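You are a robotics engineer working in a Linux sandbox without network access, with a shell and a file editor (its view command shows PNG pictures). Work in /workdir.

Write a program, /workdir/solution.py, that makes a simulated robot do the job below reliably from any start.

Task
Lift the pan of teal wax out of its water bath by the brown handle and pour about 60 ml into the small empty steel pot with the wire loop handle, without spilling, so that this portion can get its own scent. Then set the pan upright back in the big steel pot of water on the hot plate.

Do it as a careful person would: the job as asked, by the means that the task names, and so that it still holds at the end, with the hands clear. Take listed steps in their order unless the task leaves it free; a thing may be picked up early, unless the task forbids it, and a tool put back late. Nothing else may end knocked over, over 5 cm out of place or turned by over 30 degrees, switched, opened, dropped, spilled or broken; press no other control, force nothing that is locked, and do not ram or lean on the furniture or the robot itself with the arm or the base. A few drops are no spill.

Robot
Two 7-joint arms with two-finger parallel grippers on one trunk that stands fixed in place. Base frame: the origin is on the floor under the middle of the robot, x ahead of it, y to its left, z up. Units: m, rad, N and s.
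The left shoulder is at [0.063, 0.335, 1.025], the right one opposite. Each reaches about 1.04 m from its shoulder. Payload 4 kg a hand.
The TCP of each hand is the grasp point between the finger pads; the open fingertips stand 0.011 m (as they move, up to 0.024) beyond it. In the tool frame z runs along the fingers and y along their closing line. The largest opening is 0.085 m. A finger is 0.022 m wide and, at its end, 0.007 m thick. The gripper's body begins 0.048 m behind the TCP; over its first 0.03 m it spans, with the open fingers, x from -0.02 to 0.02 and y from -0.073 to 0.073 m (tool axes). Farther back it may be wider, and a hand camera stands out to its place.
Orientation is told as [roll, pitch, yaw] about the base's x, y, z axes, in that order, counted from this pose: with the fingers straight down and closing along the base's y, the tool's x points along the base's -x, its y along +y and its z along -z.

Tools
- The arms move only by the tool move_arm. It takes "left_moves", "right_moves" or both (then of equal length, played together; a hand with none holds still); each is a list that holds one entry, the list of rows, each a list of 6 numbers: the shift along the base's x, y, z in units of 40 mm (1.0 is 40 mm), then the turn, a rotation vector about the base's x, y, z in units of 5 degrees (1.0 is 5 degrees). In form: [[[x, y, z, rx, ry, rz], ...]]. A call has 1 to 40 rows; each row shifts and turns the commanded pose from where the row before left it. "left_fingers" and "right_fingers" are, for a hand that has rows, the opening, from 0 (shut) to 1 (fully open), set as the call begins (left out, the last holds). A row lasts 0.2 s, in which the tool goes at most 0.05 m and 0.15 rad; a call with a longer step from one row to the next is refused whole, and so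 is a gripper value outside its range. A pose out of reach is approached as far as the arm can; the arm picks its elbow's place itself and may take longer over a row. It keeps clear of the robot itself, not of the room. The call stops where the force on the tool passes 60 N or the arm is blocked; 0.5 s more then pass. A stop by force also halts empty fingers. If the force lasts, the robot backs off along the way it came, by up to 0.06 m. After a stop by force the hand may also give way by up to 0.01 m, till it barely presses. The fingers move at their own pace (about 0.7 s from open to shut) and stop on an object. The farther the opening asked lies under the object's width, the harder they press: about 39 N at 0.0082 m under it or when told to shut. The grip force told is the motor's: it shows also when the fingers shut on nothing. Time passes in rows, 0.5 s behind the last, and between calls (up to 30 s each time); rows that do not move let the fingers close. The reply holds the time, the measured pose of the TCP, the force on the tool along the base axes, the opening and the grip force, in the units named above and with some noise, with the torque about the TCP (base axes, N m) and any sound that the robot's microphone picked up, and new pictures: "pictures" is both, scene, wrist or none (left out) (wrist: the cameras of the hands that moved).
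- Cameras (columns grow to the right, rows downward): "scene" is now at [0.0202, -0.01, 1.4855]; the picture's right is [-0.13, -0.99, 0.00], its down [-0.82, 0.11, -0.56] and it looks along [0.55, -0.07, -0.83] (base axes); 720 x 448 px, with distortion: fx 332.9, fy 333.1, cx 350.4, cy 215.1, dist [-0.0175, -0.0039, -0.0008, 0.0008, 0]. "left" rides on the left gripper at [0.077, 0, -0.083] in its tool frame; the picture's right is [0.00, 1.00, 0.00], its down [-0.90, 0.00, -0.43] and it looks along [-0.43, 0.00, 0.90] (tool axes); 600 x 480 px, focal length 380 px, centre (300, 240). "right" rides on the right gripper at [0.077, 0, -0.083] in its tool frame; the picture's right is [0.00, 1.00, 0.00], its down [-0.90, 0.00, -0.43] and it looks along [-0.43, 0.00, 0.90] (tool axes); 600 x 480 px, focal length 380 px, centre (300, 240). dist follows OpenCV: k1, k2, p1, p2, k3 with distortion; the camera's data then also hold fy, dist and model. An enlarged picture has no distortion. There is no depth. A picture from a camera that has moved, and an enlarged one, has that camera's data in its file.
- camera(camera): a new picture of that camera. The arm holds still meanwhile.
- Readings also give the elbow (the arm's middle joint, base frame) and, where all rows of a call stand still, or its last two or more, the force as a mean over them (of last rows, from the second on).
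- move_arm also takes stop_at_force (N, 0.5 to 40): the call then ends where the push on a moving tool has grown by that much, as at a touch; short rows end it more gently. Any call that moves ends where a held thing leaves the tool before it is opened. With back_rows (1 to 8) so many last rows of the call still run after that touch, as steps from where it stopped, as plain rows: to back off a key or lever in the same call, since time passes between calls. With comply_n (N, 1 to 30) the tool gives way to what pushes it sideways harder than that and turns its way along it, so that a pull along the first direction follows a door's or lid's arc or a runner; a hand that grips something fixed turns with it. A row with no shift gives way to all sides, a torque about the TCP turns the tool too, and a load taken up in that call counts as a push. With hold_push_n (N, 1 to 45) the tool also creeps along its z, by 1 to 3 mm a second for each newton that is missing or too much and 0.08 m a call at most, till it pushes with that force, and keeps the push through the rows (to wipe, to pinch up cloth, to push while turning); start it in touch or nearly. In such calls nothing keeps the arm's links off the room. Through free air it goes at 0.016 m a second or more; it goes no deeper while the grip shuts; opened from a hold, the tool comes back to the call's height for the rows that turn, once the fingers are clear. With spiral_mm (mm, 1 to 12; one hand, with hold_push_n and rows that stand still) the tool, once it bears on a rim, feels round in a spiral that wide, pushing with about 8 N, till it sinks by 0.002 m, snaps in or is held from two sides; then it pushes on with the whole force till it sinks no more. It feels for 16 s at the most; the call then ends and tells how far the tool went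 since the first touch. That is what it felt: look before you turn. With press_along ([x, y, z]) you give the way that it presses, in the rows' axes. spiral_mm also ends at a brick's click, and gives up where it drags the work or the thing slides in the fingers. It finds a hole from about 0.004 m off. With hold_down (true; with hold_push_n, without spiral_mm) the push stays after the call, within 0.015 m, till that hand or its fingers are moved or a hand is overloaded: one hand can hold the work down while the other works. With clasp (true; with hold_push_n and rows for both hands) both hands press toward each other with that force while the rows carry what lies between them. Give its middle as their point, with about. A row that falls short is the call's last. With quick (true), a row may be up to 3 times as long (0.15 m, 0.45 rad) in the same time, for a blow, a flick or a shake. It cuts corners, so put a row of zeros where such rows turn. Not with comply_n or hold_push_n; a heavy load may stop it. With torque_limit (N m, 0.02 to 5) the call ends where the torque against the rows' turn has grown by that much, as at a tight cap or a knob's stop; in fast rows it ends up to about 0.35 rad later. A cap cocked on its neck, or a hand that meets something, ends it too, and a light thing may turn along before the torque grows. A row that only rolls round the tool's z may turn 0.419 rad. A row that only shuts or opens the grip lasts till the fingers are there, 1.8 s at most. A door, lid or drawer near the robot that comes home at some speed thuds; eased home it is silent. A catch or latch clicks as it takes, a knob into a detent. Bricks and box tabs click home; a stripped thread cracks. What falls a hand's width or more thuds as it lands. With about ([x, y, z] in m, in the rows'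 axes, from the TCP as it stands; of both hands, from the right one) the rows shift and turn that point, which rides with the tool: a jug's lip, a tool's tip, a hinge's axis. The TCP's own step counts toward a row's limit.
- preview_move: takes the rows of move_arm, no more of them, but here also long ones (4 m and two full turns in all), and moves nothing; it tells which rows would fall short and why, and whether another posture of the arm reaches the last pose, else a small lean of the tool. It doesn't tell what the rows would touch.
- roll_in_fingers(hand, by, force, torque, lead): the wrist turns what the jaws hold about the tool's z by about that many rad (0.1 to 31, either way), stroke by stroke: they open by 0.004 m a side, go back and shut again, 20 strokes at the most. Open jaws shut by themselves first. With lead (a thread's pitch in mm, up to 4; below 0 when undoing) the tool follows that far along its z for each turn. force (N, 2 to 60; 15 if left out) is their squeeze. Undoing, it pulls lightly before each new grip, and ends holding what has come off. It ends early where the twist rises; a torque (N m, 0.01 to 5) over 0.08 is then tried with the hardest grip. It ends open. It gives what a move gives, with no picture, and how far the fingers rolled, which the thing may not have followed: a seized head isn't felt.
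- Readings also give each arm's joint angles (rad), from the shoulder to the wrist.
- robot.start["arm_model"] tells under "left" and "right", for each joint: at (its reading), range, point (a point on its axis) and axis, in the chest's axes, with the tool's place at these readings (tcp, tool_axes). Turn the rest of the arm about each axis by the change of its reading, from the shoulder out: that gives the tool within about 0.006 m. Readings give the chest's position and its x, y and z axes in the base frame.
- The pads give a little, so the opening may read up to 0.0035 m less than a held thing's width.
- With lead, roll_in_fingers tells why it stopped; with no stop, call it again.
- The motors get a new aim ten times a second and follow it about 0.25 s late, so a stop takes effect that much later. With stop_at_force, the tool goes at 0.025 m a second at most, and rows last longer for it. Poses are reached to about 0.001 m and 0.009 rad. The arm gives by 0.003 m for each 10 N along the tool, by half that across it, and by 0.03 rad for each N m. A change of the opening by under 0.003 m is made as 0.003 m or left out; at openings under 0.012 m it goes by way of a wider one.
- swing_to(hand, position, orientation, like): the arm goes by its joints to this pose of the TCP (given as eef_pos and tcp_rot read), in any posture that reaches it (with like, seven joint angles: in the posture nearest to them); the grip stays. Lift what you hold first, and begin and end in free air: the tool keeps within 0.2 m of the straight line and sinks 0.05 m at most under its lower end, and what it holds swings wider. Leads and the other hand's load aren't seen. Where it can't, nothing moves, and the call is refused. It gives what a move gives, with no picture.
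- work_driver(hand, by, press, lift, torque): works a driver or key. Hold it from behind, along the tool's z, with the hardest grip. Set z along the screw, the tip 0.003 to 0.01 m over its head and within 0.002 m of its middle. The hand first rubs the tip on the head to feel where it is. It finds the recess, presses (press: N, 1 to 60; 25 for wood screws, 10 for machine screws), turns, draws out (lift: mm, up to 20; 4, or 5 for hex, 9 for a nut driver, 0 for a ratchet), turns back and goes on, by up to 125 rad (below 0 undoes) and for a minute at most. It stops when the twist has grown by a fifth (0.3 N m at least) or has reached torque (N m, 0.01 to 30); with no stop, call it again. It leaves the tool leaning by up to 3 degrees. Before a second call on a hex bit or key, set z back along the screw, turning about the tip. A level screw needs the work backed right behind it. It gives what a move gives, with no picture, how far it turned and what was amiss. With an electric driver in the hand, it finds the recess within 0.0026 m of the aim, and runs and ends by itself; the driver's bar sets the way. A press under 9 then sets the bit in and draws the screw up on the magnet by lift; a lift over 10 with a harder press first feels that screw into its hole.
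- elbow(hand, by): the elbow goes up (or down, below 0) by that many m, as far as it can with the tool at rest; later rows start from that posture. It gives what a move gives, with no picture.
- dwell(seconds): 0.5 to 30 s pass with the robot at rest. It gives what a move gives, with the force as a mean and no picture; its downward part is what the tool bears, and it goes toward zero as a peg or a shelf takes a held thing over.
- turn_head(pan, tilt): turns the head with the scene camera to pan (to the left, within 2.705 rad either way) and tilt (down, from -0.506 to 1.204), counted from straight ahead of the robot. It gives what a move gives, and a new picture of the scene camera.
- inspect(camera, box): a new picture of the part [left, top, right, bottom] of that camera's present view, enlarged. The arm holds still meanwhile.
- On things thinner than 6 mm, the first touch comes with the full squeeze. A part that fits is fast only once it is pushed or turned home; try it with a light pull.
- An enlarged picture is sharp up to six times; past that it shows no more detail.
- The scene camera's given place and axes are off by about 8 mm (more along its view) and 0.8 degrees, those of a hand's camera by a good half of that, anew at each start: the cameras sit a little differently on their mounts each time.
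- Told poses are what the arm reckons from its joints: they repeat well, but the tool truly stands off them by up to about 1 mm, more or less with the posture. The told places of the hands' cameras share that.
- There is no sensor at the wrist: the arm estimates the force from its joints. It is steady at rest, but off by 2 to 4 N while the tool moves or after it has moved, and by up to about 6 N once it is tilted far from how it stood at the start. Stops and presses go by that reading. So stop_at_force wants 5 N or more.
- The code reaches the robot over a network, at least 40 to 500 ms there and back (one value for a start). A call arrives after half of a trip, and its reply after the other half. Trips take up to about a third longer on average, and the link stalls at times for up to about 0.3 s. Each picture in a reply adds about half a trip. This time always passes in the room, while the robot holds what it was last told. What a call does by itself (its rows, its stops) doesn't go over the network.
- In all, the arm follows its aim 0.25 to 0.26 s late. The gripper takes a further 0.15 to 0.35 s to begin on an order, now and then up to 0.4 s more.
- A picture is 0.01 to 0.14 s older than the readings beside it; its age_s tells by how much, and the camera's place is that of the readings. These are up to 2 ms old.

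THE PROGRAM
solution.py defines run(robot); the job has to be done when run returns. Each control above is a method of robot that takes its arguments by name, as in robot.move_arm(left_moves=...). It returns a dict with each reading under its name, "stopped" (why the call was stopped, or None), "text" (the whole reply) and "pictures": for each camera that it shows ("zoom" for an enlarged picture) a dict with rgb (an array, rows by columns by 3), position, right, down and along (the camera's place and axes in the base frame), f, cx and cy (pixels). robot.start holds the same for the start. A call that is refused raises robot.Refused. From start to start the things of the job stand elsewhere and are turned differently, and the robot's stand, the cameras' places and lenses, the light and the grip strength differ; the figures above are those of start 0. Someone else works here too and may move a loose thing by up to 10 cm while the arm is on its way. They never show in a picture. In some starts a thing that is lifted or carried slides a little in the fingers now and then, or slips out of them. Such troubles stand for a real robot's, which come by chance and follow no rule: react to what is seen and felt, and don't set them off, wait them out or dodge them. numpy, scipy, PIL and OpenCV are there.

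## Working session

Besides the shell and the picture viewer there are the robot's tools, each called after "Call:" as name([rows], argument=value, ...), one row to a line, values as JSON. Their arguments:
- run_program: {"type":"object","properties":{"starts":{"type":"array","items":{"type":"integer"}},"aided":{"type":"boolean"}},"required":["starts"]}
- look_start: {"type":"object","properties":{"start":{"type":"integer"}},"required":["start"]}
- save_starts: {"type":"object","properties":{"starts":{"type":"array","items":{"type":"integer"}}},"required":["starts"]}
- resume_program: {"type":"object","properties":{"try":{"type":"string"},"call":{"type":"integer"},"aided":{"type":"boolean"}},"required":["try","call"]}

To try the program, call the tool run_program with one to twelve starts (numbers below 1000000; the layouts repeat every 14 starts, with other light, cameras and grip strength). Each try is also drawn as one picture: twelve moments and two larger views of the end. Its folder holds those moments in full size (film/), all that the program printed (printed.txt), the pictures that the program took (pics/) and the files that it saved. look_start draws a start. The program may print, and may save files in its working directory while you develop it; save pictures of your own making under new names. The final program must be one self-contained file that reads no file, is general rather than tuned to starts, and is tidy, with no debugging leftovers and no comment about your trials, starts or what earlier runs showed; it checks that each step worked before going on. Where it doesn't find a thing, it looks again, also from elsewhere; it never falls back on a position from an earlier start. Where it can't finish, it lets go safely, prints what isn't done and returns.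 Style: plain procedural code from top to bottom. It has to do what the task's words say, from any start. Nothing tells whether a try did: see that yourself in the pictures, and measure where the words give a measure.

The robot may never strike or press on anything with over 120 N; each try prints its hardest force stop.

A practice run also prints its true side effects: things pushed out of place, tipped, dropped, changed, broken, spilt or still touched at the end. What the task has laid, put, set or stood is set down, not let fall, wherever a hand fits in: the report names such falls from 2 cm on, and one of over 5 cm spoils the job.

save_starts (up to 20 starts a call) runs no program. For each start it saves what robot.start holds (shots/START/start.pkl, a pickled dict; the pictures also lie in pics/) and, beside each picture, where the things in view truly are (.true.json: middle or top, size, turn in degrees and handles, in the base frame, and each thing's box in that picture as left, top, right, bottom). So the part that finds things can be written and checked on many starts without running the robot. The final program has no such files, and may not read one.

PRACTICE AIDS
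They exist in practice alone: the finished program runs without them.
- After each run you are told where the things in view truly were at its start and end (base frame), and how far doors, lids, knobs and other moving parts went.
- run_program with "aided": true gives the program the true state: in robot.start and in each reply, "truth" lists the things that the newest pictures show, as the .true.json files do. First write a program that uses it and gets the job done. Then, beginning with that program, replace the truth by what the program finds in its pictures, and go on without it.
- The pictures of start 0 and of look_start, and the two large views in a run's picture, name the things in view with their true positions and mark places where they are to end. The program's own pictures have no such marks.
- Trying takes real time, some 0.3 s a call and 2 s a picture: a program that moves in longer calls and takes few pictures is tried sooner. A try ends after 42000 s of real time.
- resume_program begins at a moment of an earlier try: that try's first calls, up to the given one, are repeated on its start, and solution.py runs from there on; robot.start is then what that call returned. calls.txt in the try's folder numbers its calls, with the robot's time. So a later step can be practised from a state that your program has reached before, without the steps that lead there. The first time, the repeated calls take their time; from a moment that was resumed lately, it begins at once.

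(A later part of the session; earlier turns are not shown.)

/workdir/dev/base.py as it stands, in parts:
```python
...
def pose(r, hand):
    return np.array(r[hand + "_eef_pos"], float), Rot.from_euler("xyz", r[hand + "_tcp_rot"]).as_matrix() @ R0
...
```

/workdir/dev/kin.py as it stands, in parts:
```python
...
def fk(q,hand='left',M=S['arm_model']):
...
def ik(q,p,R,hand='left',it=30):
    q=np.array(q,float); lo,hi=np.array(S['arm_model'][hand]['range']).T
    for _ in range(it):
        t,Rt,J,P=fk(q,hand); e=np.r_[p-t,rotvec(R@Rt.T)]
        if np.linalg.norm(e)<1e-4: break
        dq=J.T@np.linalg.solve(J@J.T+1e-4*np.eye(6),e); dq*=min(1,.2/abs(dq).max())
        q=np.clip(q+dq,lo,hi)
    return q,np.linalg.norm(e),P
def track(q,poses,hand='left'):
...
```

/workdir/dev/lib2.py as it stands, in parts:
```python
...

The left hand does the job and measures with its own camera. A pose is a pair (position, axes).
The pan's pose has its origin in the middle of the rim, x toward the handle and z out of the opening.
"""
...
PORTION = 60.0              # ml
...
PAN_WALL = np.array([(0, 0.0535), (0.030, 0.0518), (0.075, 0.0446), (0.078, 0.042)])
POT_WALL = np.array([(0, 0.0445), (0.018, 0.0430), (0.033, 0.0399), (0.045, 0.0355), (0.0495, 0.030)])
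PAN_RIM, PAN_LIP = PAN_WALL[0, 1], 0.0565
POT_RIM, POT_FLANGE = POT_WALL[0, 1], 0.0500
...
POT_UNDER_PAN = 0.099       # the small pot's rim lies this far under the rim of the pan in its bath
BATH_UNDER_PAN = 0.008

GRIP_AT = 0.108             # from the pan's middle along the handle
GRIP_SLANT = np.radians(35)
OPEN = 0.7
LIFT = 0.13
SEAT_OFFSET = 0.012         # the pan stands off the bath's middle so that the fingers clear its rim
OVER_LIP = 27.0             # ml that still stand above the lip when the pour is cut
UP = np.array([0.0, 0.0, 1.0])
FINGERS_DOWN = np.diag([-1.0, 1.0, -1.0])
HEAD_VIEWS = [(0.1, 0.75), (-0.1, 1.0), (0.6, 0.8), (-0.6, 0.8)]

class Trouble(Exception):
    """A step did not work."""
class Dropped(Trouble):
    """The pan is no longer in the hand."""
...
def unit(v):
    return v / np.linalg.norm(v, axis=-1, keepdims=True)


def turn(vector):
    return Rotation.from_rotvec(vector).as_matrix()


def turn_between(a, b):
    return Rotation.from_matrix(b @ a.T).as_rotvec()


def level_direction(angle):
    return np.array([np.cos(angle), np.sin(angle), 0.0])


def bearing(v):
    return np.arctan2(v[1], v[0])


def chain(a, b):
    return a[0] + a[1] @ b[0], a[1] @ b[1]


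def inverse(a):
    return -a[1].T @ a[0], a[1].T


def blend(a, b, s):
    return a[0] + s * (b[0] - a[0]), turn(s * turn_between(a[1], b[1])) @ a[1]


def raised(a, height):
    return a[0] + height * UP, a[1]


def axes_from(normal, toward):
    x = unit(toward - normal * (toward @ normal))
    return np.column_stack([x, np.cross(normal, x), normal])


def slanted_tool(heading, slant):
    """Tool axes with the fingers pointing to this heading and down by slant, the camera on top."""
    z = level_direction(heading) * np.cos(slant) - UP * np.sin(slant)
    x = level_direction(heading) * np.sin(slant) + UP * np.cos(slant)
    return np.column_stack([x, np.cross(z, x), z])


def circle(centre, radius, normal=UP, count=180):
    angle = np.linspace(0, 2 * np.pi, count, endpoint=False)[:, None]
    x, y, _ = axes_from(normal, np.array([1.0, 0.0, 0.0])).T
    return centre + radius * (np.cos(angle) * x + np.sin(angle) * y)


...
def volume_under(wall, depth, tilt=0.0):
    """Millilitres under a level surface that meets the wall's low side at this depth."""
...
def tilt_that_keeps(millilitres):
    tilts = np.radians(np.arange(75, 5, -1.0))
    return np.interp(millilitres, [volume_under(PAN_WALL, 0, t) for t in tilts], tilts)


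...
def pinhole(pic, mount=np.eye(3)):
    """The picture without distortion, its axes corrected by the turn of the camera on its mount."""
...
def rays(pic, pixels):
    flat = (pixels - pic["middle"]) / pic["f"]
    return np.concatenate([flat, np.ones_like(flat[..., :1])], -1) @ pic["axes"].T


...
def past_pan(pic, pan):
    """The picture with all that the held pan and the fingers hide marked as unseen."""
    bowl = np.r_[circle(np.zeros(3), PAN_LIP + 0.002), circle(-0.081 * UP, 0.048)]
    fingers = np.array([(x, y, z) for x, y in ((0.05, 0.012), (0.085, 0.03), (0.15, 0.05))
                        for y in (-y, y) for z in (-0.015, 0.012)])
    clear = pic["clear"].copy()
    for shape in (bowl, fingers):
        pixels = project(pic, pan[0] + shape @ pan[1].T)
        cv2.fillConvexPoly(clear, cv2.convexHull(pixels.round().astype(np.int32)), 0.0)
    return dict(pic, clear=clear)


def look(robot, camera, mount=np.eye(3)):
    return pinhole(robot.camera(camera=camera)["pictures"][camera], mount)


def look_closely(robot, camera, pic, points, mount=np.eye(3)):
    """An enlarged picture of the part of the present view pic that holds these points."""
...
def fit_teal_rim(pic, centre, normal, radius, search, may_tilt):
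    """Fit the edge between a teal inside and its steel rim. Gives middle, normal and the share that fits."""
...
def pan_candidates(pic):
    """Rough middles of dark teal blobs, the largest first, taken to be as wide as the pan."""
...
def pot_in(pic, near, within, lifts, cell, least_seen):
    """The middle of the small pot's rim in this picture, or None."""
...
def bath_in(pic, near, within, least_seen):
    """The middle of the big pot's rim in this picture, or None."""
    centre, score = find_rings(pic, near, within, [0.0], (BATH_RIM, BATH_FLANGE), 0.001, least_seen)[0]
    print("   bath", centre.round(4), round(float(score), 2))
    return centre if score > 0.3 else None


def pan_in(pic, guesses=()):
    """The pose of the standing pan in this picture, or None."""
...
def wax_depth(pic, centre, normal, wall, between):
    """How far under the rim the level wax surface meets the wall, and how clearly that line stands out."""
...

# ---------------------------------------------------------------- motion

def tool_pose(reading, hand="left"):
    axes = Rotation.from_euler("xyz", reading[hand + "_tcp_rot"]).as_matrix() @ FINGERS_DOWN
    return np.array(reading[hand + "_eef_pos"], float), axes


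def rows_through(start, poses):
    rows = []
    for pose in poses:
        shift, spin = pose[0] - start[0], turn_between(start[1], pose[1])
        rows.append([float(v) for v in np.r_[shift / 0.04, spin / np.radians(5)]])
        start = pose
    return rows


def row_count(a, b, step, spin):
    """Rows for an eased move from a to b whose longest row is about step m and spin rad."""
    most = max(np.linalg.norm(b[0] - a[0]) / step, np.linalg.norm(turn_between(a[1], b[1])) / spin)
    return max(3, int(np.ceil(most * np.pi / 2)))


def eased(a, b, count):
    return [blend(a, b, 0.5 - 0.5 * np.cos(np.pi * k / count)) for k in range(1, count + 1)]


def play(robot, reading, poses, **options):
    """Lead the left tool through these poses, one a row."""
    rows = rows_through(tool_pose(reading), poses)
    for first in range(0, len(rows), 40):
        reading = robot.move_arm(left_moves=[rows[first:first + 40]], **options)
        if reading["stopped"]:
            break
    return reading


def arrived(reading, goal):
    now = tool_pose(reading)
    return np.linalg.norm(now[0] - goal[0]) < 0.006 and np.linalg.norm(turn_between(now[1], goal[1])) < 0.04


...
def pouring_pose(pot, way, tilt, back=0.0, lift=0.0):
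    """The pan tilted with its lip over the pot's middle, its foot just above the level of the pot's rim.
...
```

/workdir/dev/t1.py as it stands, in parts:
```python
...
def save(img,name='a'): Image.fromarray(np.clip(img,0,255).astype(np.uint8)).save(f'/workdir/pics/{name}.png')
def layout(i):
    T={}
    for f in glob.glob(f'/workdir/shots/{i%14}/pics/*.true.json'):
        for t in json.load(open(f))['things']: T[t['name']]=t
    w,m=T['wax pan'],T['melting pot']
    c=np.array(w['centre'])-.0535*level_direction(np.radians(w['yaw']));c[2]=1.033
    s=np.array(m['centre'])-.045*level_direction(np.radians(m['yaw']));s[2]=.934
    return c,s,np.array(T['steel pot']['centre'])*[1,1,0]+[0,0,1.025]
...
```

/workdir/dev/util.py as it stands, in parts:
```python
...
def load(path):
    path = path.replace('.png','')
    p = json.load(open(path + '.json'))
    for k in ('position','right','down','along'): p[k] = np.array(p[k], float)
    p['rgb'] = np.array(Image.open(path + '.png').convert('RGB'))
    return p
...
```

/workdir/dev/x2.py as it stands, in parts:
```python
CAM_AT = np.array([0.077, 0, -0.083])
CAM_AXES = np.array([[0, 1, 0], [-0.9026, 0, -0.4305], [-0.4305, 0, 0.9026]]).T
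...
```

```bash
cd /workdir/dev; cat > p8.py <<'EOF'
from kin import *
import t1, solution as so
def level_tool(h,pitch=0):
    z=so.level_direction(h)*np.cos(pitch)-UP*np.sin(pitch); x=np.cross(UP,so.level_direction(h)); return np.column_stack([x,np.cross(z,x),z])
def elbow_up(q,p,R,hand='left'):
    for _ in range(200):
        t,Rt,J,P=fk(q,hand); n=np.linalg.svd(J)[2][-1]
        d=(fk(q+1e-3*n,hand)[3][3][2]-P[3][2])/1e-3
        if abs(d)<2e-3: break
        q,e,_=ik(q+n*np.clip(d,-.05,.05),p,R,hand)
    return q
def grasp(pan,at=.112,pitch=0,dz=.003): return so.chain(pan,(np.array([at,0,dz]),level_tool(np.pi,pitch)))
def view(point,heading,slant,height=1.37):
    R=so.slanted_tool(heading,slant); along=R@CAM_AXES[:,2]
    eye=point+along*(height-point[2])/along[2]
    return eye-R@CAM_AT,R
if __name__=='__main__':
  grip=so.inverse(grasp((np.zeros(3),np.eye(3))))
  for i in range(14):
    st=pickle.load(open(f'/workdir/shots/{i}/start.pkl','rb'))
    c,s,b=t1.layout(i); pan=(c,rot([0,0,np.radians(76)]))
    g=grasp(pan,pitch=np.radians(5),dz=.01); pre=(g[0]-.08*g[1][:,2],g[1]); hi=so.raised(pre,.12)
    q=elbow_up(track(st['left_joint angles'],[hi])[0][0],*hi)
    o=track(q,[pre,g,so.raised(grasp(pan),.13)])
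    print(i,c[:2].round(2),s[:2].round(2),'like',q.round(2),'grasp',o[1][0].round(2),'elb',o[1][2][3].round(2),'e',round(max(x[1] for x in o),4))
    line=''
    for off in (25,35,45):
        way=(so.bearing(s-[.063,.335,0])-np.radians(off),np.radians(35))
        pp=[so.pouring_pose(s,way,np.radians(t)) for t in (28,36,44,52)]
        up=(np.r_[pp[0][0][:2],1.163],so.axes_from(UP,pp[0][1][:,0]))
        o2=track(o[-1][0],[so.chain(p,so.inverse(grip)) for p in [up]+pp+[pp[0],up,so.raised(pan,.13),pan]])
        line+=f"   {off}: e {max(x[1] for x in o2):.3f} j6 {min(x[3] for x in o2):.2f} elb {min(x[4] for x in o2):.2f} end {o2[-1][2][3][2]:.2f}"
    print(line)
    A=view(c+.06*UP,np.radians(70),np.radians(35)); B=view(s+.08*UP,np.radians(55),np.radians(22))
    park=(np.array([.45,-.35,1.26]),so.slanted_tool(np.radians(60),np.radians(45)))
    o=track(st['right_joint angles'],[park,A,B,A],'right')
    print('   right e',[round(float(x[1]),3) for x in o],'j6',[round(float(x[3]),2) for x in o],'elb',round(min(x[4] for x in o),2),A[0].round(2),B[0].round(2),o[1][0].round(1),o[2][0].round(1))
EOF
python3 p8.py
```

```text
0 [ 0.38 -0.06] [0.8  0.26] like [-0.21  0.51  0.    1.73 -1.21  1.87  0.74] grasp [-0.07  0.71 -0.04  1.93 -1.27  1.61  1.08] elb [0.33 0.35 1.35] e 0.0
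   25: e 0.000 j6 0.57 elb 1.32 end 1.32   35: e 0.000 j6 0.83 elb 1.32 end 1.32   45: e 0.000 j6 1.08 elb 1.32 end 1.32
   right e [0.0, 0.0, 0.0, 0.0] j6 [1.75, 1.53, 0.69, 0.72] elb 1.43 [ 0.34 -0.19  1.26] [0.64 0.04 1.27] [ 0.  -0.3  0.3  1.8 -0.9  1.5  1.5] [ 0.3  0.3  0.   1.4 -1.1  0.7  1.3]
1 [ 0.33 -0.01] [0.92 0.06] like [-0.36  0.45 -0.    1.84 -1.08  1.94  0.84] grasp [-0.22  0.66 -0.05  2.08 -1.14  1.62  1.19] elb [0.31 0.39 1.36] e 0.0
   25: e 0.000 j6 0.68 elb 1.33 end 1.33   35: e 0.000 j6 0.96 elb 1.31 end 1.33   45: e 0.000 j6 1.21 elb 1.24 end 1.33
   right e [0.0, 0.0, 0.0, 0.0] j6 [1.78, 1.43, 1.23, 1.23] elb 1.38 [ 0.29 -0.14  1.26] [ 0.76 -0.16  1.27] [ 0.1 -0.4  0.2  1.9 -0.9  1.4  1.4] [ 0.   0.6  0.3  1.  -1.3  1.2  1.4]
2 [ 0.38 -0.01] [0.92 0.22] like [-0.31  0.54  0.01  1.68 -1.14  1.95  0.76] grasp [-0.18  0.71 -0.03  1.92 -1.17  1.67  1.09] elb [0.33 0.39 1.34] e 0.0
   25: e 0.000 j6 0.68 elb 1.32 end 1.32   35: e 0.000 j6 0.95 elb 1.32 end 1.32   45: e 0.000 j6 1.18 elb 1.27 end 1.32
   right e [0.0, 0.0, 0.0, 0.0] j6 [1.68, 1.38, 0.93, 0.94] elb 1.38 [ 0.34 -0.14  1.26] [ 0.76 -0.01  1.27] [ 0.1 -0.3  0.2  1.8 -0.9  1.4  1.4] [ 0.2  0.6  0.2  1.  -1.2  0.9  1.2]
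3 [ 0.33 -0.01] [0.89 0.19] like [-0.36  0.45 -0.    1.84 -1.08  1.94  0.84] grasp [-0.22  0.66 -0.05  2.08 -1.14  1.62  1.19] elb [0.31 0.39 1.36] e 0.0
   25: e 0.000 j6 0.64 elb 1.33 end 1.33   35: e 0.000 j6 0.90 elb 1.33 end 1.33   45: e 0.000 j6 1.14 elb 1.29 end 1.33
   right e [0.0, 0.0, 0.0, 0.0] j6 [1.65, 1.72, 0.72, 0.72] elb 1.39 [ 0.29 -0.14  1.26] [ 0.73 -0.04  1.27] [-0.7 -0.4 -0.2  1.9 -1.   1.8  1.6] [-0.2  0.5 -0.6  1.1 -0.7  0.7  1.1]
4 [ 0.38 -0.06] [0.9  0.15] like [-0.21  0.51  0.    1.73 -1.21  1.87  0.74] grasp [-0.07  0.71 -0.04  1.93 -1.27  1.61  1.08] elb [0.33 0.35 1.35] e 0.0
   25: e 0.000 j6 0.67 elb 1.32 end 1.32   35: e 0.000 j6 0.94 elb 1.32 end 1.32   45: e 0.000 j6 1.17 elb 1.27 end 1.32
   right e [0.0, 0.0, 0.0, 0.0] j6 [1.77, 1.56, 1.02, 1.04] elb 1.39 [ 0.34 -0.19  1.26] [ 0.74 -0.08  1.27] [-0.  -0.3  0.3  1.8 -0.9  1.6  1.5] [ 0.1  0.5  0.2  1.1 -1.2  1.   1.4]
5 [ 0.43 -0.11] [0.87 0.29] like [-0.09  0.59  0.01  1.58 -1.31  1.8   0.64] grasp [ 0.05  0.77 -0.03  1.75 -1.37  1.58  0.96] elb [0.35 0.32 1.33] e 0.0
   25: e 0.000 j6 0.65 elb 1.30 end 1.30   35: e 0.000 j6 0.91 elb 1.30 end 1.30   45: e 0.000 j6 1.14 elb 1.31 end 1.31
   right e [0.0, 0.0, 0.0, 0.0] j6 [1.72, 1.66, 0.78, 0.8] elb 1.4 [ 0.39 -0.24  1.26] [0.71 0.06 1.27] [ 0.  -0.1  0.5  1.7 -0.9  1.7  1.7] [ 0.4  0.5  0.2  1.2 -1.2  0.8  1.2]
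6 [ 0.38 -0.11] [0.92 0.12] like [-0.1   0.5   0.    1.75 -1.28  1.78  0.73] grasp [ 0.04  0.71 -0.05  1.93 -1.37  1.55  1.07] elb [0.33 0.32 1.34] e 0.0
   25: e 0.000 j6 0.70 elb 1.32 end 1.32   35: e 0.000 j6 0.97 elb 1.31 end 1.32   45: e 0.000 j6 1.21 elb 1.25 end 1.32
   right e [0.0, 0.003, 0.0, 0.004] j6 [1.62, 1.65, 0.81, 0.81] elb 1.36 [ 0.34 -0.23  1.26] [ 0.76 -0.11  1.27] [-1.6 -0.2 -0.7  1.7 -1.   2.   1.9] [-0.4  0.7 -0.8  1.  -0.5  0.8  1.1]
7 [ 0.33 -0.06] [ 0.8  -0.01] like [-0.24  0.42 -0.    1.89 -1.17  1.86  0.82] grasp [-0.09  0.65 -0.06  2.1  -1.26  1.57  1.19] elb [0.31 0.36 1.36] e 0.0
   25: e 0.000 j6 0.59 elb 1.33 end 1.33   35: e 0.000 j6 0.84 elb 1.34 end 1.34   45: e 0.000 j6 1.08 elb 1.31 end 1.34
   right e [0.0, 0.001, 0.0, 0.001] j6 [1.65, 1.68, 1.05, 1.08] elb 1.42 [ 0.29 -0.19  1.26] [ 0.64 -0.24  1.27] [-1.2 -0.4 -0.3  1.9 -1.   2.   1.8] [-0.8  0.4 -0.7  1.4 -0.9  1.1  1.5]
8 [ 0.33 -0.11] [ 0.9  -0.03] like [-0.12  0.41 -0.01  1.92 -1.26  1.77  0.8 ] grasp [ 0.04  0.65 -0.07  2.1  -1.38  1.51  1.17] elb [0.32 0.33 1.36] e 0.0
   25: e 0.000 j6 0.70 elb 1.33 end 1.33   35: e 0.000 j6 0.98 elb 1.29 end 1.34   45: e 0.000 j6 1.24 elb 1.21 end 1.34
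   right e [0.0, 0.028, 0.0, 0.028] j6 [1.88, 1.87, 1.2, 1.21] elb 1.38 [ 0.29 -0.24  1.26] [ 0.74 -0.26  1.27] [ 2.1  0.3  3.1  1.8 -0.9  2.   1.9] [ 2.6 -0.6  2.7  1.  -0.9  1.2  1.4]
9 [ 0.33 -0.06] [0.76 0.27] like [-0.24  0.42 -0.    1.89 -1.17  1.86  0.82] grasp [-0.09  0.65 -0.06  2.1  -1.26  1.57  1.19] elb [0.31 0.36 1.36] e 0.0
   25: e 0.000 j6 0.52 elb 1.34 end 1.34   35: e 0.000 j6 0.80 elb 1.34 end 1.34   45: e 0.000 j6 1.05 elb 1.34 end 1.34
   right e [0.0, 0.0, 0.0, 0.0] j6 [1.62, 1.62, 0.58, 0.61] elb 1.42 [ 0.29 -0.19  1.26] [0.6  0.05 1.27] [-0.1 -0.4  0.3  1.9 -0.9  1.6  1.5] [ 0.2  0.2 -0.2  1.5 -1.1  0.6  1.3]
10 [ 0.38 -0.01] [0.8  0.26] like [-0.31  0.54  0.01  1.68 -1.14  1.95  0.76] grasp [-0.18  0.71 -0.03  1.92 -1.17  1.67  1.09] elb [0.33 0.39 1.34] e 0.0
   25: e 0.000 j6 0.56 elb 1.32 end 1.32   35: e 0.000 j6 0.82 elb 1.32 end 1.32   45: e 0.000 j6 1.07 elb 1.32 end 1.32
   right e [0.0, 0.0, 0.0, 0.0] j6 [1.63, 1.38, 0.7, 0.72] elb 1.43 [ 0.34 -0.14  1.26] [0.64 0.03 1.27] [ 0.1 -0.3  0.2  1.8 -0.9  1.4  1.4] [ 0.3  0.3  0.   1.4 -1.1  0.7  1.3]
11 [ 0.33 -0.06] [0.83 0.21] like [-0.24  0.42 -0.    1.89 -1.17  1.86  0.82] grasp [-0.09  0.65 -0.06  2.1  -1.26  1.57  1.19] elb [0.31 0.36 1.36] e 0.0
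   25: e 0.000 j6 0.59 elb 1.33 end 1.33   35: e 0.000 j6 0.84 elb 1.34 end 1.34   45: e 0.000 j6 1.09 elb 1.33 end 1.34
   right e [0.0, 0.0, 0.0, 0.0] j6 [1.62, 1.61, 0.8, 0.82] elb 1.42 [ 0.29 -0.19  1.26] [ 0.67 -0.02  1.27] [-0.1 -0.4  0.3  1.9 -0.9  1.6  1.5] [ 0.2  0.3 -0.   1.4 -1.1  0.8  1.4]
12 [ 0.43 -0.01] [0.9  0.33] like [-0.28  0.63  0.01  1.5  -1.19  1.97  0.67] grasp [-0.16  0.78 -0.02  1.74 -1.2   1.71  0.99] elb [0.35 0.38 1.32] e 0.0
   25: e 0.000 j6 0.67 elb 1.30 end 1.30   35: e 0.000 j6 0.93 elb 1.30 end 1.30   45: e 0.000 j6 1.16 elb 1.29 end 1.30
   right e [0.0, 0.0, 0.0, 0.0] j6 [1.61, 1.37, 0.75, 0.75] elb 1.37 [ 0.39 -0.13  1.26] [0.74 0.1  1.27] [ 0.1 -0.2  0.2  1.8 -0.9  1.4  1.4] [ 0.4  0.6  0.1  0.9 -1.   0.7  1.1]
13 [ 0.33 -0.11] [0.82 0.15] like [-0.12  0.41 -0.01  1.92 -1.26  1.77  0.8 ] grasp [ 0.04  0.65 -0.07  2.1  -1.38  1.51  1.17] elb [0.32 0.33 1.36] e 0.0
   25: e 0.000 j6 0.60 elb 1.33 end 1.33   35: e 0.000 j6 0.85 elb 1.34 end 1.34   45: e 0.000 j6 1.10 elb 1.32 end 1.34
   right e [0.0, 0.0, 0.0, 0.0] j6 [1.76, 1.71, 0.99, 1.01] elb 1.42 [ 0.29 -0.24  1.26] [ 0.66 -0.08  1.27] [-0.  -0.3  0.5  1.8 -0.8  1.7  1.6] [ 0.2  0.3  0.2  1.4 -1.3  1.   1.5]
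```

```bash
cd /workdir/dev; cat > p9.py <<'EOF'
from p8 import *
ready=(np.array([.42,.27,1.25]),level_tool(np.radians(-80)))
ql=elbow_up(track(S['left_joint angles'],[ready])[0][0],*ready); print(ql.round(2), rpy(ready[1]))
park=(np.array([.42,-.33,1.28]),so.slanted_tool(np.radians(45),np.radians(40)))
qr=elbow_up(track(S['right_joint angles'],[park],'right')[0][0],*park,'right'); print(qr.round(2), fk(qr,'right')[3][[3,5]])
for i in range(14):
    st=pickle.load(open(f'/workdir/shots/{i}/start.pkl','rb')); out=[]
    for hand,q1 in (('left',ql),('right',qr)):
        q0=np.array(st[hand+'_joint angles']); F=[fk(q0+s*(q1-q0),hand) for s in np.linspace(0,1,20)]
        T=np.array([f[0] for f in F]); C=np.array([f[0]+f[1]@CAM_AT for f in F])
        out.append((T.min(0).round(2),T.max(0).round(2),C[:,2].min().round(2)))
    c,s,b=t1.layout(i)
    A=view(c+.06*UP,np.radians(55),np.radians(35)); B=view(s+.08*UP,np.radians(55),np.radians(22))
    o=track(qr,[A,B,A,park],'right')
    pan=(c,rot([0,0,np.radians(76)])); g=grasp(pan,pitch=np.radians(5),dz=.01); pre=(g[0]-.08*g[1][:,2],g[1]); hi=so.raised(pre,.1)
    o2=track(ql,[hi,pre,g])
    print(i,*out[0],'|',*out[1],'| e',round(max(x[1] for x in o),3),'j6',round(min(x[3] for x in o),2),round(max(x[0][5] for x in o),2),'left elb',round(min(x[4] for x in o2),2),round(max(x[0][5] for x in o2),2))
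EOF
python3 p9.py
```

```text
[ 2.98 -1.43 -0.74  1.48  1.32  2.04  3.05] [ 1.5708  0.     -2.9671]
[-0.44 -0.15  0.23  1.6  -0.83  1.56  1.4 ] [[ 0.0032 -0.3095  1.4413]
 [ 0.2523 -0.4977  1.4788]]
0 [0.13 0.16 1.23] [0.39 0.35 1.42] 1.28 | [ 0.36 -0.33  1.19] [ 0.42 -0.11  1.28] 1.27 | e 0.0 j6 0.55 1.57 left elb 1.0 2.04
1 [-0.    0.07  1.14] [0.4  0.42 1.46] 1.23 | [ 0.34 -0.33  1.21] [ 0.42 -0.15  1.28] 1.29 | e 0.0 j6 1.02 1.56 left elb 1.03 2.04
2 [0.11 0.13 1.17] [0.39 0.35 1.43] 1.26 | [ 0.35 -0.33  1.17] [ 0.42 -0.13  1.28] 1.25 | e 0.0 j6 0.73 1.56 left elb 0.91 2.04
3 [0.15 0.18 1.23] [0.39 0.34 1.42] 1.28 | [ 0.41 -0.33  1.14] [ 0.43 -0.16  1.28] 1.23 | e 0.0 j6 0.74 1.56 left elb 1.03 2.04
4 [0.06 0.06 1.14] [0.44 0.38 1.46] 1.23 | [ 0.35 -0.33  1.2 ] [ 0.42 -0.13  1.28] 1.28 | e 0.0 j6 0.88 1.56 left elb 1.0 2.04
5 [0.12 0.12 1.19] [0.39 0.35 1.43] 1.28 | [ 0.34 -0.33  1.18] [ 0.42 -0.16  1.28] 1.26 | e 0.0 j6 0.63 1.56 left elb 0.85 2.04
6 [0.11 0.09 1.19] [0.39 0.35 1.44] 1.27 | [ 0.38 -0.33  1.15] [ 0.42 -0.23  1.28] 1.24 | e 0.0 j6 0.99 1.6 left elb 0.97 2.04
7 [0.07 0.06 1.14] [0.44 0.38 1.46] 1.23 | [ 0.39 -0.33  1.16] [ 0.42 -0.23  1.28] 1.25 | e 0.0 j6 1.27 1.59 left elb 1.0 2.04
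8 [0.05 0.06 1.14] [0.43 0.38 1.46] 1.23 | [ 0.3  -0.33  1.22] [ 0.42 -0.23  1.28] 1.31 | e 0.0 j6 1.32 1.7 left elb 0.97 2.04
9 [0.05 0.12 1.14] [0.39 0.41 1.45] 1.23 | [ 0.37 -0.33  1.14] [ 0.42 -0.09  1.28] 1.23 | e 0.0 j6 0.47 1.64 left elb 1.0 2.04
10 [0.01 0.08 1.14] [0.4  0.42 1.46] 1.23 | [ 0.37 -0.33  1.14] [ 0.42 -0.06  1.28] 1.23 | e 0.0 j6 0.54 1.57 left elb 0.91 2.04
11 [0.13 0.17 1.22] [0.39 0.35 1.42] 1.28 | [ 0.36 -0.33  1.14] [ 0.42 -0.09  1.28] 1.23 | e 0.0 j6 0.67 1.62 left elb 1.0 2.04
12 [0.14 0.2  1.21] [0.39 0.36 1.42] 1.28 | [ 0.36 -0.33  1.14] [ 0.42 -0.11  1.28] 1.23 | e 0.0 j6 0.58 1.57 left elb 0.9 2.04
13 [0.07 0.1  1.14] [0.41 0.38 1.45] 1.23 | [ 0.33 -0.33  1.19] [ 0.42 -0.18  1.28] 1.27 | e 0.0 j6 0.85 1.71 left elb 0.97 2.04
```

```bash
cd /workdir/dev; sed -i 's/^ready=.*/ready=(np.array([.45,.27,1.24]),level_tool(np.radians(-55),np.radians(25)))/; s/^ql=.*/ql=elbow_up(track([-.21,.51,0,1.73,-1.21,1.87,.74],[ready])[0][0],*ready); print(ql.round(2), rpy(ready[1]))/' p9.py; python3 p9.py | cut -c1-200
```

```text
[-0.39 -0.06  0.24  1.87 -1.13  1.48  0.22] [ 1.1345  0.     -2.5307]
[-0.44 -0.15  0.23  1.6  -0.83  1.56  1.4 ] [[ 0.0032 -0.3095  1.4413]
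 [ 0.2523 -0.4977  1.4788]]
0 [0.33 0.18 1.19] [0.45 0.27 1.24] 1.28 | [ 0.36 -0.33  1.19] [ 0.42 -0.11  1.28] 1.27 | e 0.0 j6 0.55 1.57 left elb 1.34 1.85
1 [0.36 0.2  1.11] [0.45 0.27 1.24] 1.21 | [ 0.34 -0.33  1.21] [ 0.42 -0.15  1.28] 1.29 | e 0.0 j6 1.02 1.56 left elb 1.35 1.94
2 [0.34 0.16 1.16] [0.45 0.27 1.24] 1.25 | [ 0.35 -0.33  1.17] [ 0.42 -0.13  1.28] 1.25 | e 0.0 j6 0.73 1.56 left elb 1.33 1.95
3 [0.32 0.19 1.19] [0.45 0.27 1.24] 1.28 | [ 0.41 -0.33  1.14] [ 0.43 -0.16  1.28] 1.23 | e 0.0 j6 0.74 1.56 left elb 1.35 1.94
4 [0.4  0.15 1.13] [0.45 0.27 1.24] 1.22 | [ 0.35 -0.33  1.2 ] [ 0.42 -0.13  1.28] 1.28 | e 0.0 j6 0.88 1.56 left elb 1.34 1.85
5 [0.34 0.15 1.17] [0.45 0.27 1.24] 1.27 | [ 0.34 -0.33  1.18] [ 0.42 -0.16  1.28] 1.26 | e 0.0 j6 0.63 1.56 left elb 1.32 1.76
6 [0.36 0.11 1.17] [0.45 0.27 1.24] 1.27 | [ 0.38 -0.33  1.15] [ 0.42 -0.23  1.28] 1.24 | e 0.0 j6 0.99 1.6 left elb 1.34 1.75
7 [0.4  0.15 1.13] [0.45 0.27 1.24] 1.23 | [ 0.39 -0.33  1.16] [ 0.42 -0.23  1.28] 1.25 | e 0.0 j6 1.27 1.59 left elb 1.36 1.84
8 [0.39 0.15 1.13] [0.45 0.27 1.24] 1.22 | [ 0.3  -0.33  1.22] [ 0.42 -0.23  1.28] 1.31 | e 0.0 j6 1.32 1.7 left elb 1.36 1.74
9 [0.37 0.22 1.13] [0.45 0.27 1.24] 1.22 | [ 0.37 -0.33  1.14] [ 0.42 -0.09  1.28] 1.23 | e 0.0 j6 0.47 1.64 left elb 1.36 1.84
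10 [0.36 0.2  1.12] [0.45 0.27 1.24] 1.22 | [ 0.37 -0.33  1.14] [ 0.42 -0.06  1.28] 1.23 | e 0.0 j6 0.54 1.57 left elb 1.33 1.95
11 [0.32 0.18 1.19] [0.45 0.27 1.24] 1.28 | [ 0.36 -0.33  1.14] [ 0.42 -0.09  1.28] 1.23 | e 0.0 j6 0.67 1.62 left elb 1.36 1.84
12 [0.36 0.23 1.18] [0.45 0.28 1.24] 1.28 | [ 0.36 -0.33  1.14] [ 0.42 -0.11  1.28] 1.23 | e 0.0 j6 0.58 1.57 left elb 1.31 1.96
13 [0.38 0.2  1.13] [0.45 0.27 1.24] 1.22 | [ 0.33 -0.33  1.19] [ 0.42 -0.18  1.28] 1.27 | e 0.0 j6 0.85 1.71 left elb 1.36 1.74
```

```bash
cd /workdir/dev; cat > t5.py <<'EOF'
from t1 import *
import re
best={}
for f in glob.glob('/workdir/shots/*/pics/*.true.json')+glob.glob('/workdir/runs/*/pics/*.true.json'):
    i=int(re.search(r'(?:shots/|start)(\d+)',f).group(1)); c,s,b=layout(i) if i%14 not in best.setdefault('_L',{}) else best['_L'][i%14]; best['_L'][i%14]=(c,s,b)
    for t in json.load(open(f))['things']:
        if 'centre' in t and 'size' in t:
            top=t.get('foot_top_z',[0,t['centre'][2]+t['size'][2]/2])[1]
            if top>.95: best[(t['name'],round(t['centre'][0]-c[0]+.382,1),round(t['centre'][1]-c[1]-.061,1))]=((np.array(t['centre'])-[c[0]-.382,c[1]+.061,0]).round(3).tolist(),t['size'],t.get('yaw'),round(top,3),t.get('tilt'))
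for k,v in best.items():
    if k!='_L' and not re.search('wick|glue|glitter|pan',k[0]): print(k[0],v)
EOF
python3 t5.py; python3 - <<'EOF'
import sys; sys.path.insert(0,'/workdir/dev')
from t1 import *
from PIL import Image
ims=[P(f'008_start{i}/pics/003_scene')['rgb'][120:320,0:280] for i in (14,15,19,20)]
save(cv2.resize(np.vstack([np.hstack(ims[:2]),np.hstack(ims[2:])]),None,fx=2,fy=2))
EOF
```

```text
steel pot ([0.381, -0.078, 0.987], [0.165, 0.162, 0.075], -90.0, 1.025, 0)
plastic stirrer ([0.541, -0.021, 0.949], [0.163, 0.007, 0.002], 13.0, 1.014, 51)
fragrance bottle cap ([0.676, 0.107, 0.964], [0.021, 0.021, 0.017], -80.0, 0.972, 0)
```

View /workdir/pics/a.png

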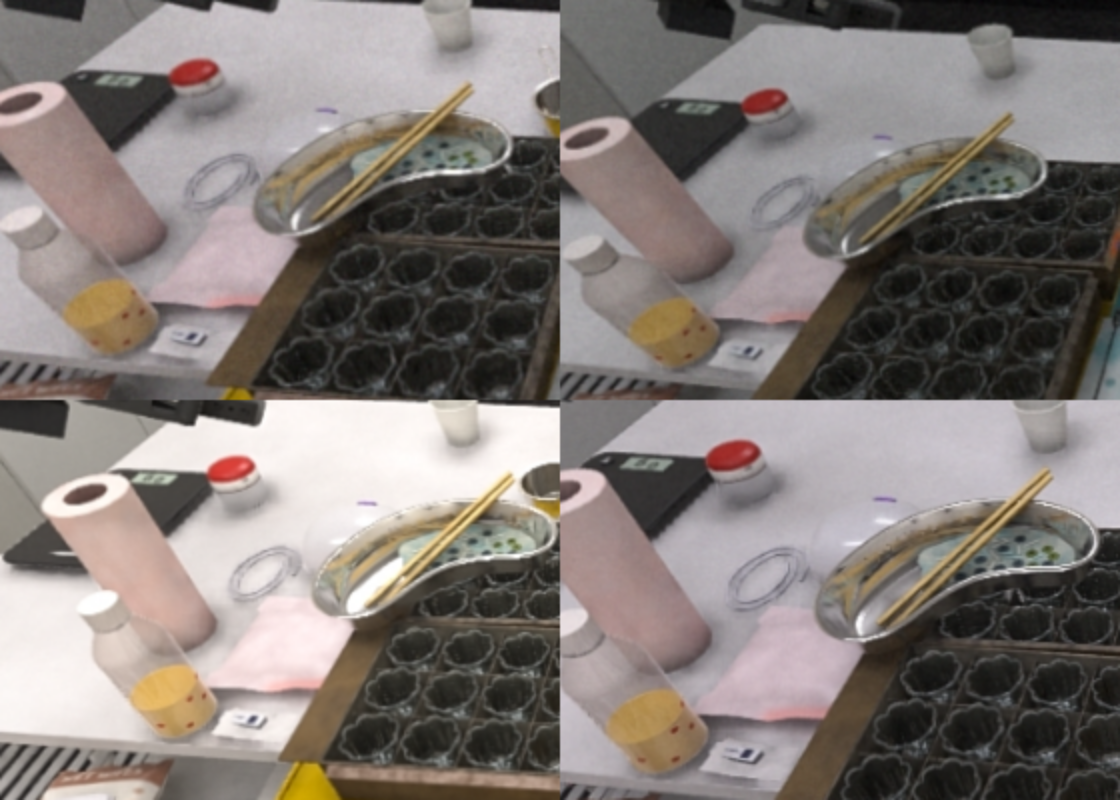

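```bash
cd /workdir/dev; cat > t5.py <<'EOF'
from t1 import *
for i,base,top in ((19,(89,236),(43,167)),(14,(63,241),(10,170.5)),(15,(68,249),(16,188))):
    p=P(f'008_start{i}/pics/003_scene'); c,s,b=layout(i); off=np.array([c[0]-.382,c[1]+.061,0])
    d=rays(p,np.array(base,float)); B=p['eye']+d*(.883-p['eye'][2])/d[2]
    d=rays(p,np.array(top,float)); k=np.linalg.norm(B[:2]-p['eye'][:2])/np.linalg.norm(d[:2]); print(i,B-off,p['eye']+d*k-off)
A=[];
for n,px in (('003_scene',(254,158)),('001_left',(217,177))):
    p=P(f'008_start19/pics/{n}'); A.append((p['eye'],unit(rays(p,np.array(px,float)))))
M=sum(np.eye(3)-np.outer(d,d) for e,d in A); print('tip',np.linalg.solve(M,sum((np.eye(3)-np.outer(d,d))@e for e,d in A))-[.05,-.05,0])
for i,px in ((19,(191,108)),(20,(201,100)),(15,(180,114))):
    p=P(f'008_start{i}/pics/003_scene'); c,s,b=layout(i); d=rays(p,np.array(px,float)*1.2); print('cup',p['eye']+d*(.955-p['eye'][2])/d[2]-s)
EOF
python3 t5.py
```

```text
19 [0.51  0.742 0.883] [0.5143 0.7387 1.0814]
14 [0.5357 0.754  0.883 ] [0.5412 0.7503 1.0869]
15 [0.5485 0.7341 0.883 ] [0.5528 0.7314 1.0782]
tip [0.6996 0.3653 1.0124]
cup [0.0941 0.1844 0.021 ]
cup [0.0592 0.2878 0.021 ]
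cup [0.0508 0.5022 0.021 ]
```

```bash
cd /workdir; python3 - <<'EOF'
s=open('/workdir/dev/lib2.py').read()
s=s[:s.index('# ---------------------------------------------------------------- motion')]
def rep(a,b):
    global s
    assert s.count(a)>=1,a
    s=s.replace(a,b)
rep('''The left hand does the job and measures with its own camera. A pose is a pair (position, axes).
''','''The left hand takes the handle with one pad above and one below, so that the pan cannot swing down
between the pads. The right hand only carries the camera that measures. A pose is a pair (position, axes).
''')
rep('''GRIP_AT = 0.108             # from the pan's middle along the handle
GRIP_SLANT = np.radians(35)
OPEN = 0.7
LIFT = 0.13
''','''GRIP_AT = 0.110             # from the pan's middle along the handle
GRIP_PITCH = np.radians(4)  # keeps the wrist above the things beside the bath
LIFT = 0.15
EYE_HEIGHT = 0.35           # of the measuring camera over the rim of the pan in its bath
''')
rep('''def circle(centre''','''def level_tool(heading, pitch):
    """Tool axes with the fingers pointing to this heading, one above the other, the camera on their left."""
    return slanted_tool(heading, pitch) @ turn(-np.pi / 2 * UP)


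def circle(centre''')
rep('''((0.05, 0.012), (0.085, 0.03), (0.15, 0.05))
                        for y in (-y, y) for z in (-0.015, 0.012)])''','''((0.05, 0.012), (0.2, 0.03))
                        for y in (-y, y) for z in (-0.03, 0.04)])''')
s+='''# ---------------------------------------------------------------- motion

def tool_pose(reading, hand="left"):
    axes = Rotation.from_euler("xyz", reading[hand + "_tcp_rot"]).as_matrix() @ FINGERS_DOWN
    return np.array(reading[hand + "_eef_pos"], float), axes


def close_to(a, b):
    return np.linalg.norm(a[0] - b[0]) < 0.006 and np.linalg.norm(turn_between(a[1], b[1])) < 0.04


def row_count(a, b, step, spin):
    """Rows for an eased move from a to b whose longest row is about step m and spin rad."""
    most = max(np.linalg.norm(b[0] - a[0]) / step, np.linalg.norm(turn_between(a[1], b[1])) / spin)
    return max(3, int(np.ceil(most * np.pi / 2)))


def easing(count):
    return 0.5 - 0.5 * np.cos(np.pi * np.arange(1, count + 1) / count)


def play(robot, reading, hand, poses, **options):
    """Lead the tool through these poses, one a row."""
    poses = [tool_pose(reading, hand), *poses]
    rows = [np.r_[(b[0] - a[0]) / 0.04, turn_between(a[1], b[1]) / np.radians(5)].tolist()
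            for a, b in zip(poses, poses[1:])]
    for first in range(0, len(rows), 40):
        reading = robot.move_arm(**{hand + "_moves": [rows[first:first + 40]]}, **options)
        if reading["stopped"]:
            break
    return reading


def move_hand(robot, reading, hand, goal, step=0.045, **options):
    start = tool_pose(reading, hand)
    poses = [blend(start, goal, s) for s in easing(row_count(start, goal, step, 0.14))]
    reading = play(robot, reading, hand, poses, **options)
    if not close_to(tool_pose(reading, hand), goal):
        raise Trouble(f"the {hand} hand did not get to its place ({reading['stopped']})")
    return reading


def set_fingers(robot, opening):
    return robot.move_arm(left_moves=[[[0.0] * 6] * 6], left_fingers=opening)


def holds_handle(reading):
    return 0.005 < reading["left_width"] < 0.028 and reading["left_grip_force"] > 10


def lead_pan(robot, reading, grip, poses, **options):
    """Lead the held pan through these poses. grip is the pan's pose in the tool's frame."""
    tool_poses = [chain(pose, inverse(grip)) for pose in poses]
    reading = play(robot, reading, "left", tool_poses, **options)
    if not holds_handle(reading):
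        raise Dropped("the pan left the fingers")
    if not close_to(tool_pose(reading), tool_poses[-1]) and "stop_at_force" not in options:
        raise Trouble(f"the pan did not get to its place ({reading['stopped']})")
    return reading


def carry(robot, reading, grip, goal, step=0.03, **options):
    start = chain(tool_pose(reading), grip)
    count = max(row_count(start, goal, step, 0.07),
                row_count(tool_pose(reading), chain(goal, inverse(grip)), step, 0.07))
    return lead_pan(robot, reading, grip, [blend(start, goal, s) for s in easing(count)], **options)


def upright(pose, height):
    return np.r_[pose[0][:2], height], axes_from(UP, pose[1][:, 0])


def grasp_pose(pan):
    return chain(pan, (np.array([GRIP_AT, 0, 0.009]), level_tool(np.pi, GRIP_PITCH)))


def drawn_back(tool, distance):
    return chain(tool, (-distance * UP, np.eye(3)))


def pouring_pose(pot, tilt, lift=0.0):
    """The pan tilted with its lip over the pot's middle, its foot just above the level of the pot's rim.

    The fingers point to the right of the arm's reach, which keeps the wrist bent; the lip lies to their right.
    """
    heading = bearing(pot - LEFT_SHOULDER) - np.radians(30)
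    flow = level_direction(heading - np.radians(30))
    tipped = turn(np.cross(UP, flow) * tilt)
    foot = 0.078 * np.cos(tilt) - 0.012 * np.sin(tilt)
    lip = pot + (foot + 0.008 + lift) * UP
    return lip - PAN_LIP * tipped @ flow, tipped @ turn(UP * (heading + np.pi))


def park_hands(robot):
    """Both hands high and aside, the elbows up, so that the head sees the work."""
    for hand, place, axes, posture in (
            ("right", [0.42, -0.33, 1.28], slanted_tool(0.8, 0.7), [-0.4, -0.15, 0.2, 1.6, -0.8, 1.6, 1.4]),
            ("left", [0.45, 0.27, 1.24], level_tool(-0.96, 0.44), [-0.4, -0.05, 0.2, 1.9, -1.1, 1.5, 0.2])):
        angles = Rotation.from_matrix(axes @ FINGERS_DOWN).as_euler("xyz").tolist()
        reading = robot.swing_to(hand=hand, position=place, orientation=angles, like=posture)
        if not close_to(tool_pose(reading, hand), (place, axes)):
            raise Trouble(f"the {hand} hand did not get out of the way ({reading['stopped']})")
    return reading


def watch(robot, reading, point, height, mount, heading=55):
    """Aim the right camera at the point from this height, more steeply when the point is near."""
    slant = np.interp(point[0], [0.45, 0.75], np.radians([35, 22]))
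    axes = slanted_tool(np.radians(heading), slant)
    along = axes @ CAMERA_LOOKS
    eye = point + along * (height - point[2]) / along[2]
    reading = move_hand(robot, reading, "right", (eye - axes @ CAMERA_AT, axes))
    return reading, look(robot, "right", mount)


# ---------------------------------------------------------------- the steps of the job

def find_pan(robot):
    for pan, tilt in HEAD_VIEWS:
        found = pan_in(pinhole(robot.turn_head(pan=pan, tilt=tilt)["pictures"]["scene"]))
        if found is not None:
            return found
    raise Trouble("the pan of teal wax is not to be seen")


def find_pot(robot, pan):
    """A first, rough place of the small pot."""
    middle = np.array([0.75, 0.1, pan[0][2] - POT_UNDER_PAN])
    for head in HEAD_VIEWS[:3]:
        pic = pinhole(robot.turn_head(pan=head[0], tilt=head[1])["pictures"]["scene"])
        pot = pot_in(pic, middle, 0.45, [0.0], 0.002, 0.8)
        if pot is not None:
            return pot
    raise Trouble("the small steel pot is not to be seen")


def measure_standing_pan(robot, view, pan):
    """The pan's rim is level, which tells how the camera sits on its mount. Gives that and the fill."""
    pic = look_closely(robot, "right", view, circle(pan[0], PAN_LIP + 0.006))
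    centre, normal, share = fit_teal_rim(pic, pan[0], UP, PAN_RIM, 0.008, True)
    if share < 0.6 or np.linalg.norm(centre - pan[0]) > 0.008 or normal[2] < np.cos(0.06):
        raise Trouble("the pan does not stand as it was seen")
    depth, clarity = wax_depth(pic, centre, normal, PAN_WALL, (0.027, 0.065))
    print("   standing", centre.round(4), normal.round(4), round(share, 2), "depth", round(depth, 4), round(clarity, 1))
    if clarity < 1.5:
        raise Trouble("the level of the wax is not to be seen")
    mount = turn(pic["axes"].T @ np.cross(normal, UP))
    centre = pic["eye"] + turn(np.cross(normal, UP)) @ (centre - pic["eye"])
    return mount, centre, volume_under(PAN_WALL, depth)


def see_grip(robot, reading, view, grip, mount):
    """Look how the pan sits in the fingers now."""
    tool = tool_pose(reading)
    pan = chain(tool, grip)
    pic = look_closely(robot, "right", view, circle(pan[0], PAN_LIP + 0.03, pan[1][:, 2]), mount)
    for guess in [pan[0], *pan_candidates(pic)]:
        centre, normal, share = fit_teal_rim(pic, guess, pan[1][:, 2], PAN_RIM, 0.015, True)
        if share > 0.6 and np.linalg.norm(centre - pan[0]) < 0.08:
            seen = centre, axes_from(normal, tool[0] - centre)
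            print("   grip", (centre - pan[0]).round(4), np.degrees(turn_between(pan[1], seen[1])).round(1), round(share, 2), reading["left_width"])
            return chain(inverse(tool), seen)
    raise Trouble("the pan is not to be seen in the hand")


def tip_pan(robot, reading, grip, pot, first, last):
    """One brisk pour, since a slow one runs down the pan's outside: over to the last tilt, hold, and back."""
    rest = first - 0.1
    tilts = np.r_[first + (last - first) * easing(8), [last] * 7, last + (rest - last) * easing(5), [rest] * 10]
    reading = carry(robot, reading, grip, pouring_pose(pot, first))
    return lead_pan(robot, reading, grip, [pouring_pose(pot, tilt) for tilt in tilts])


def measure_portion(robot, view, pot, mount):
    close = look_closely(robot, "right", view, circle(pot, POT_FLANGE + 0.012), mount)
    centre, _, share = fit_teal_rim(close, pot, UP, POT_RIM, 0.006, False)
    depth, clarity = wax_depth(close, centre, UP, POT_WALL, (0.015, 0.046))
    print("   pot", centre.round(4), round(share, 2), depth and round(depth, 4), round(clarity, 1), depth and round(volume_under(POT_WALL, depth)))
    return depth and volume_under(POT_WALL, depth)


def run(robot):
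    reading = park_hands(robot)
    pan = find_pan(robot)
    pot = find_pot(robot, pan)
    reading, view = watch(robot, reading, pan[0] + 0.07 * UP, pan[0][2] + EYE_HEIGHT, np.eye(3))
    rough, pan = pan, pan_in(view, [pan[0]])
    mount, centre, fill = measure_standing_pan(robot, view, pan)
    pan = centre, pan[1]
    pot[2] = centre[2] - POT_UNDER_PAN
    eye_height, high = centre[2] + EYE_HEIGHT, centre[2] + LIFT
    behind = drawn_back(grasp_pose(pan), 0.075)
    reading = move_hand(robot, reading, "left", raised(behind, 0.08))
    reading = move_hand(robot, reading, "left", behind, step=0.03)
    view = look(robot, "right", mount)
    again = pan_in(view, [pan[0]])
    print("   again", again[0].round(4), round(np.degrees(bearing(pan[1][:, 0])), 1), round(np.degrees(bearing(again[1][:, 0])), 1))
    bath = bath_in(view, pan[0] - BATH_UNDER_PAN * UP, 0.035, 0.7)
    reading = move_hand(robot, reading, "left", grasp_pose(pan), step=0.02, stop_at_force=10)
    grip = chain(inverse(tool_pose(reading)), pan)
    reading = set_fingers(robot, 0.0)
    print("   shut", reading["left_width"], reading["left_grip_force"], reading["left_force"], reading["left_elbow"])
    robot.turn_head(pan=0.6, tilt=0.8)
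    grip = see_grip(robot, reading, view, grip, mount)
    reading = carry(robot, reading, grip, upright(pan, centre[2] + 0.02), step=0.01)
    grip = see_grip(robot, reading, view, grip, mount)
    reading = carry(robot, reading, grip, upright(pan, high))
    grip = see_grip(robot, reading, view, grip, mount)
    tilts = tilt_that_keeps(fill) - np.radians(4), tilt_that_keeps(fill - PORTION - OVER_LIP)
    print("fill", round(fill), np.degrees(tilts).round(1))
    reading, view = watch(robot, reading, pot + 0.08 * UP, eye_height, mount)
    pot = pot_in(view, pot, 0.16, [0.0], 0.002, 0.8)
    reading = carry(robot, reading, grip, upright(pouring_pose(pot, tilts[0]), high))
    grip = see_grip(robot, reading, view, grip, mount)
    close = look_closely(robot, "right", view, circle(pot, 0.09), mount)
    pot_in(close, pot, 0.02, np.arange(-0.012, 0.013, 0.002), 0.001, 0.8)
    pot = pot_in(close, pot, 0.02, [0.0], 0.001, 0.8)
    reading = carry(robot, reading, grip, pouring_pose(pot, tilts[0], lift=0.01))
    grip = see_grip(robot, reading, view, grip, mount)
    pot_in(past_pan(look(robot, "right", mount), chain(tool_pose(reading), grip)), pot, 0.02, [0.0], 0.001, 0.5)
    reading = tip_pan(robot, reading, grip, pot, *tilts)
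    grip = see_grip(robot, reading, view, grip, mount)
    reading = carry(robot, reading, grip, upright(pouring_pose(pot, tilts[0]), high))
    measure_portion(robot, view, pot, mount)
    look_closely(robot, "right", view, circle(pot, 0.14), mount)
    reading, view = watch(robot, reading, pan[0] + 0.07 * UP, eye_height, mount)
    bath = bath_in(view, bath, 0.12, 0.8)
    seat = np.r_[bath[:2], centre[2]] + SEAT_OFFSET * pan[1][:, 0], pan[1]
    reading = carry(robot, reading, grip, raised(seat, LIFT))
    reading = carry(robot, reading, grip, raised(seat, 0.1))
    grip = see_grip(robot, reading, view, grip, mount)
    bath_in(past_pan(look(robot, "right", mount), chain(tool_pose(reading), grip)), bath, 0.03, 0.4)
    nose_down = seat[0], seat[1] @ turn([0, -GRIP_PITCH, 0])
    reading = carry(robot, reading, grip, raised(nose_down, 0.015), stop_at_force=10)
    print("   ", reading["stopped"], reading["left_force"])
    reading = carry(robot, reading, grip, raised(nose_down, -0.004), stop_at_force=6)
    print("   ", reading["stopped"], reading["left_force"], (chain(tool_pose(reading), grip)[0] - seat[0]).round(4))
    reading = set_fingers(robot, 0.4)
    reading = set_fingers(robot, 1.0)
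    reading = move_hand(robot, reading, "left", drawn_back(tool_pose(reading), 0.075), step=0.02)
    reading = move_hand(robot, reading, "left", raised(tool_pose(reading), 0.1))
    view = look(robot, "right", mount)
    _, _, left = measure_standing_pan(robot, look(robot, "right"), pan_in(view, [seat[0]]))
    print("left", round(left), "gone", round(fill - left))
    park_hands(robot)
'''
rep('''HEAD_VIEWS =''','''LEFT_SHOULDER = np.array([0.063, 0.335, 1.025])
CAMERA_AT, CAMERA_LOOKS = np.array([0.077, 0.0, -0.083]), np.array([-0.43, 0.0, 0.90])
HEAD_VIEWS =''')
open('/workdir/solution.py','w').write(s)
EOF
cd dev; python3 -c "
import t1,p8,numpy as np, solution as so
print(so.level_tool(1,.3)-p8.level_tool(1,.3))"
```

```text
[[ 0.  0.  0.]
 [-0. -0.  0.]
 [ 0.  0.  0.]]
```

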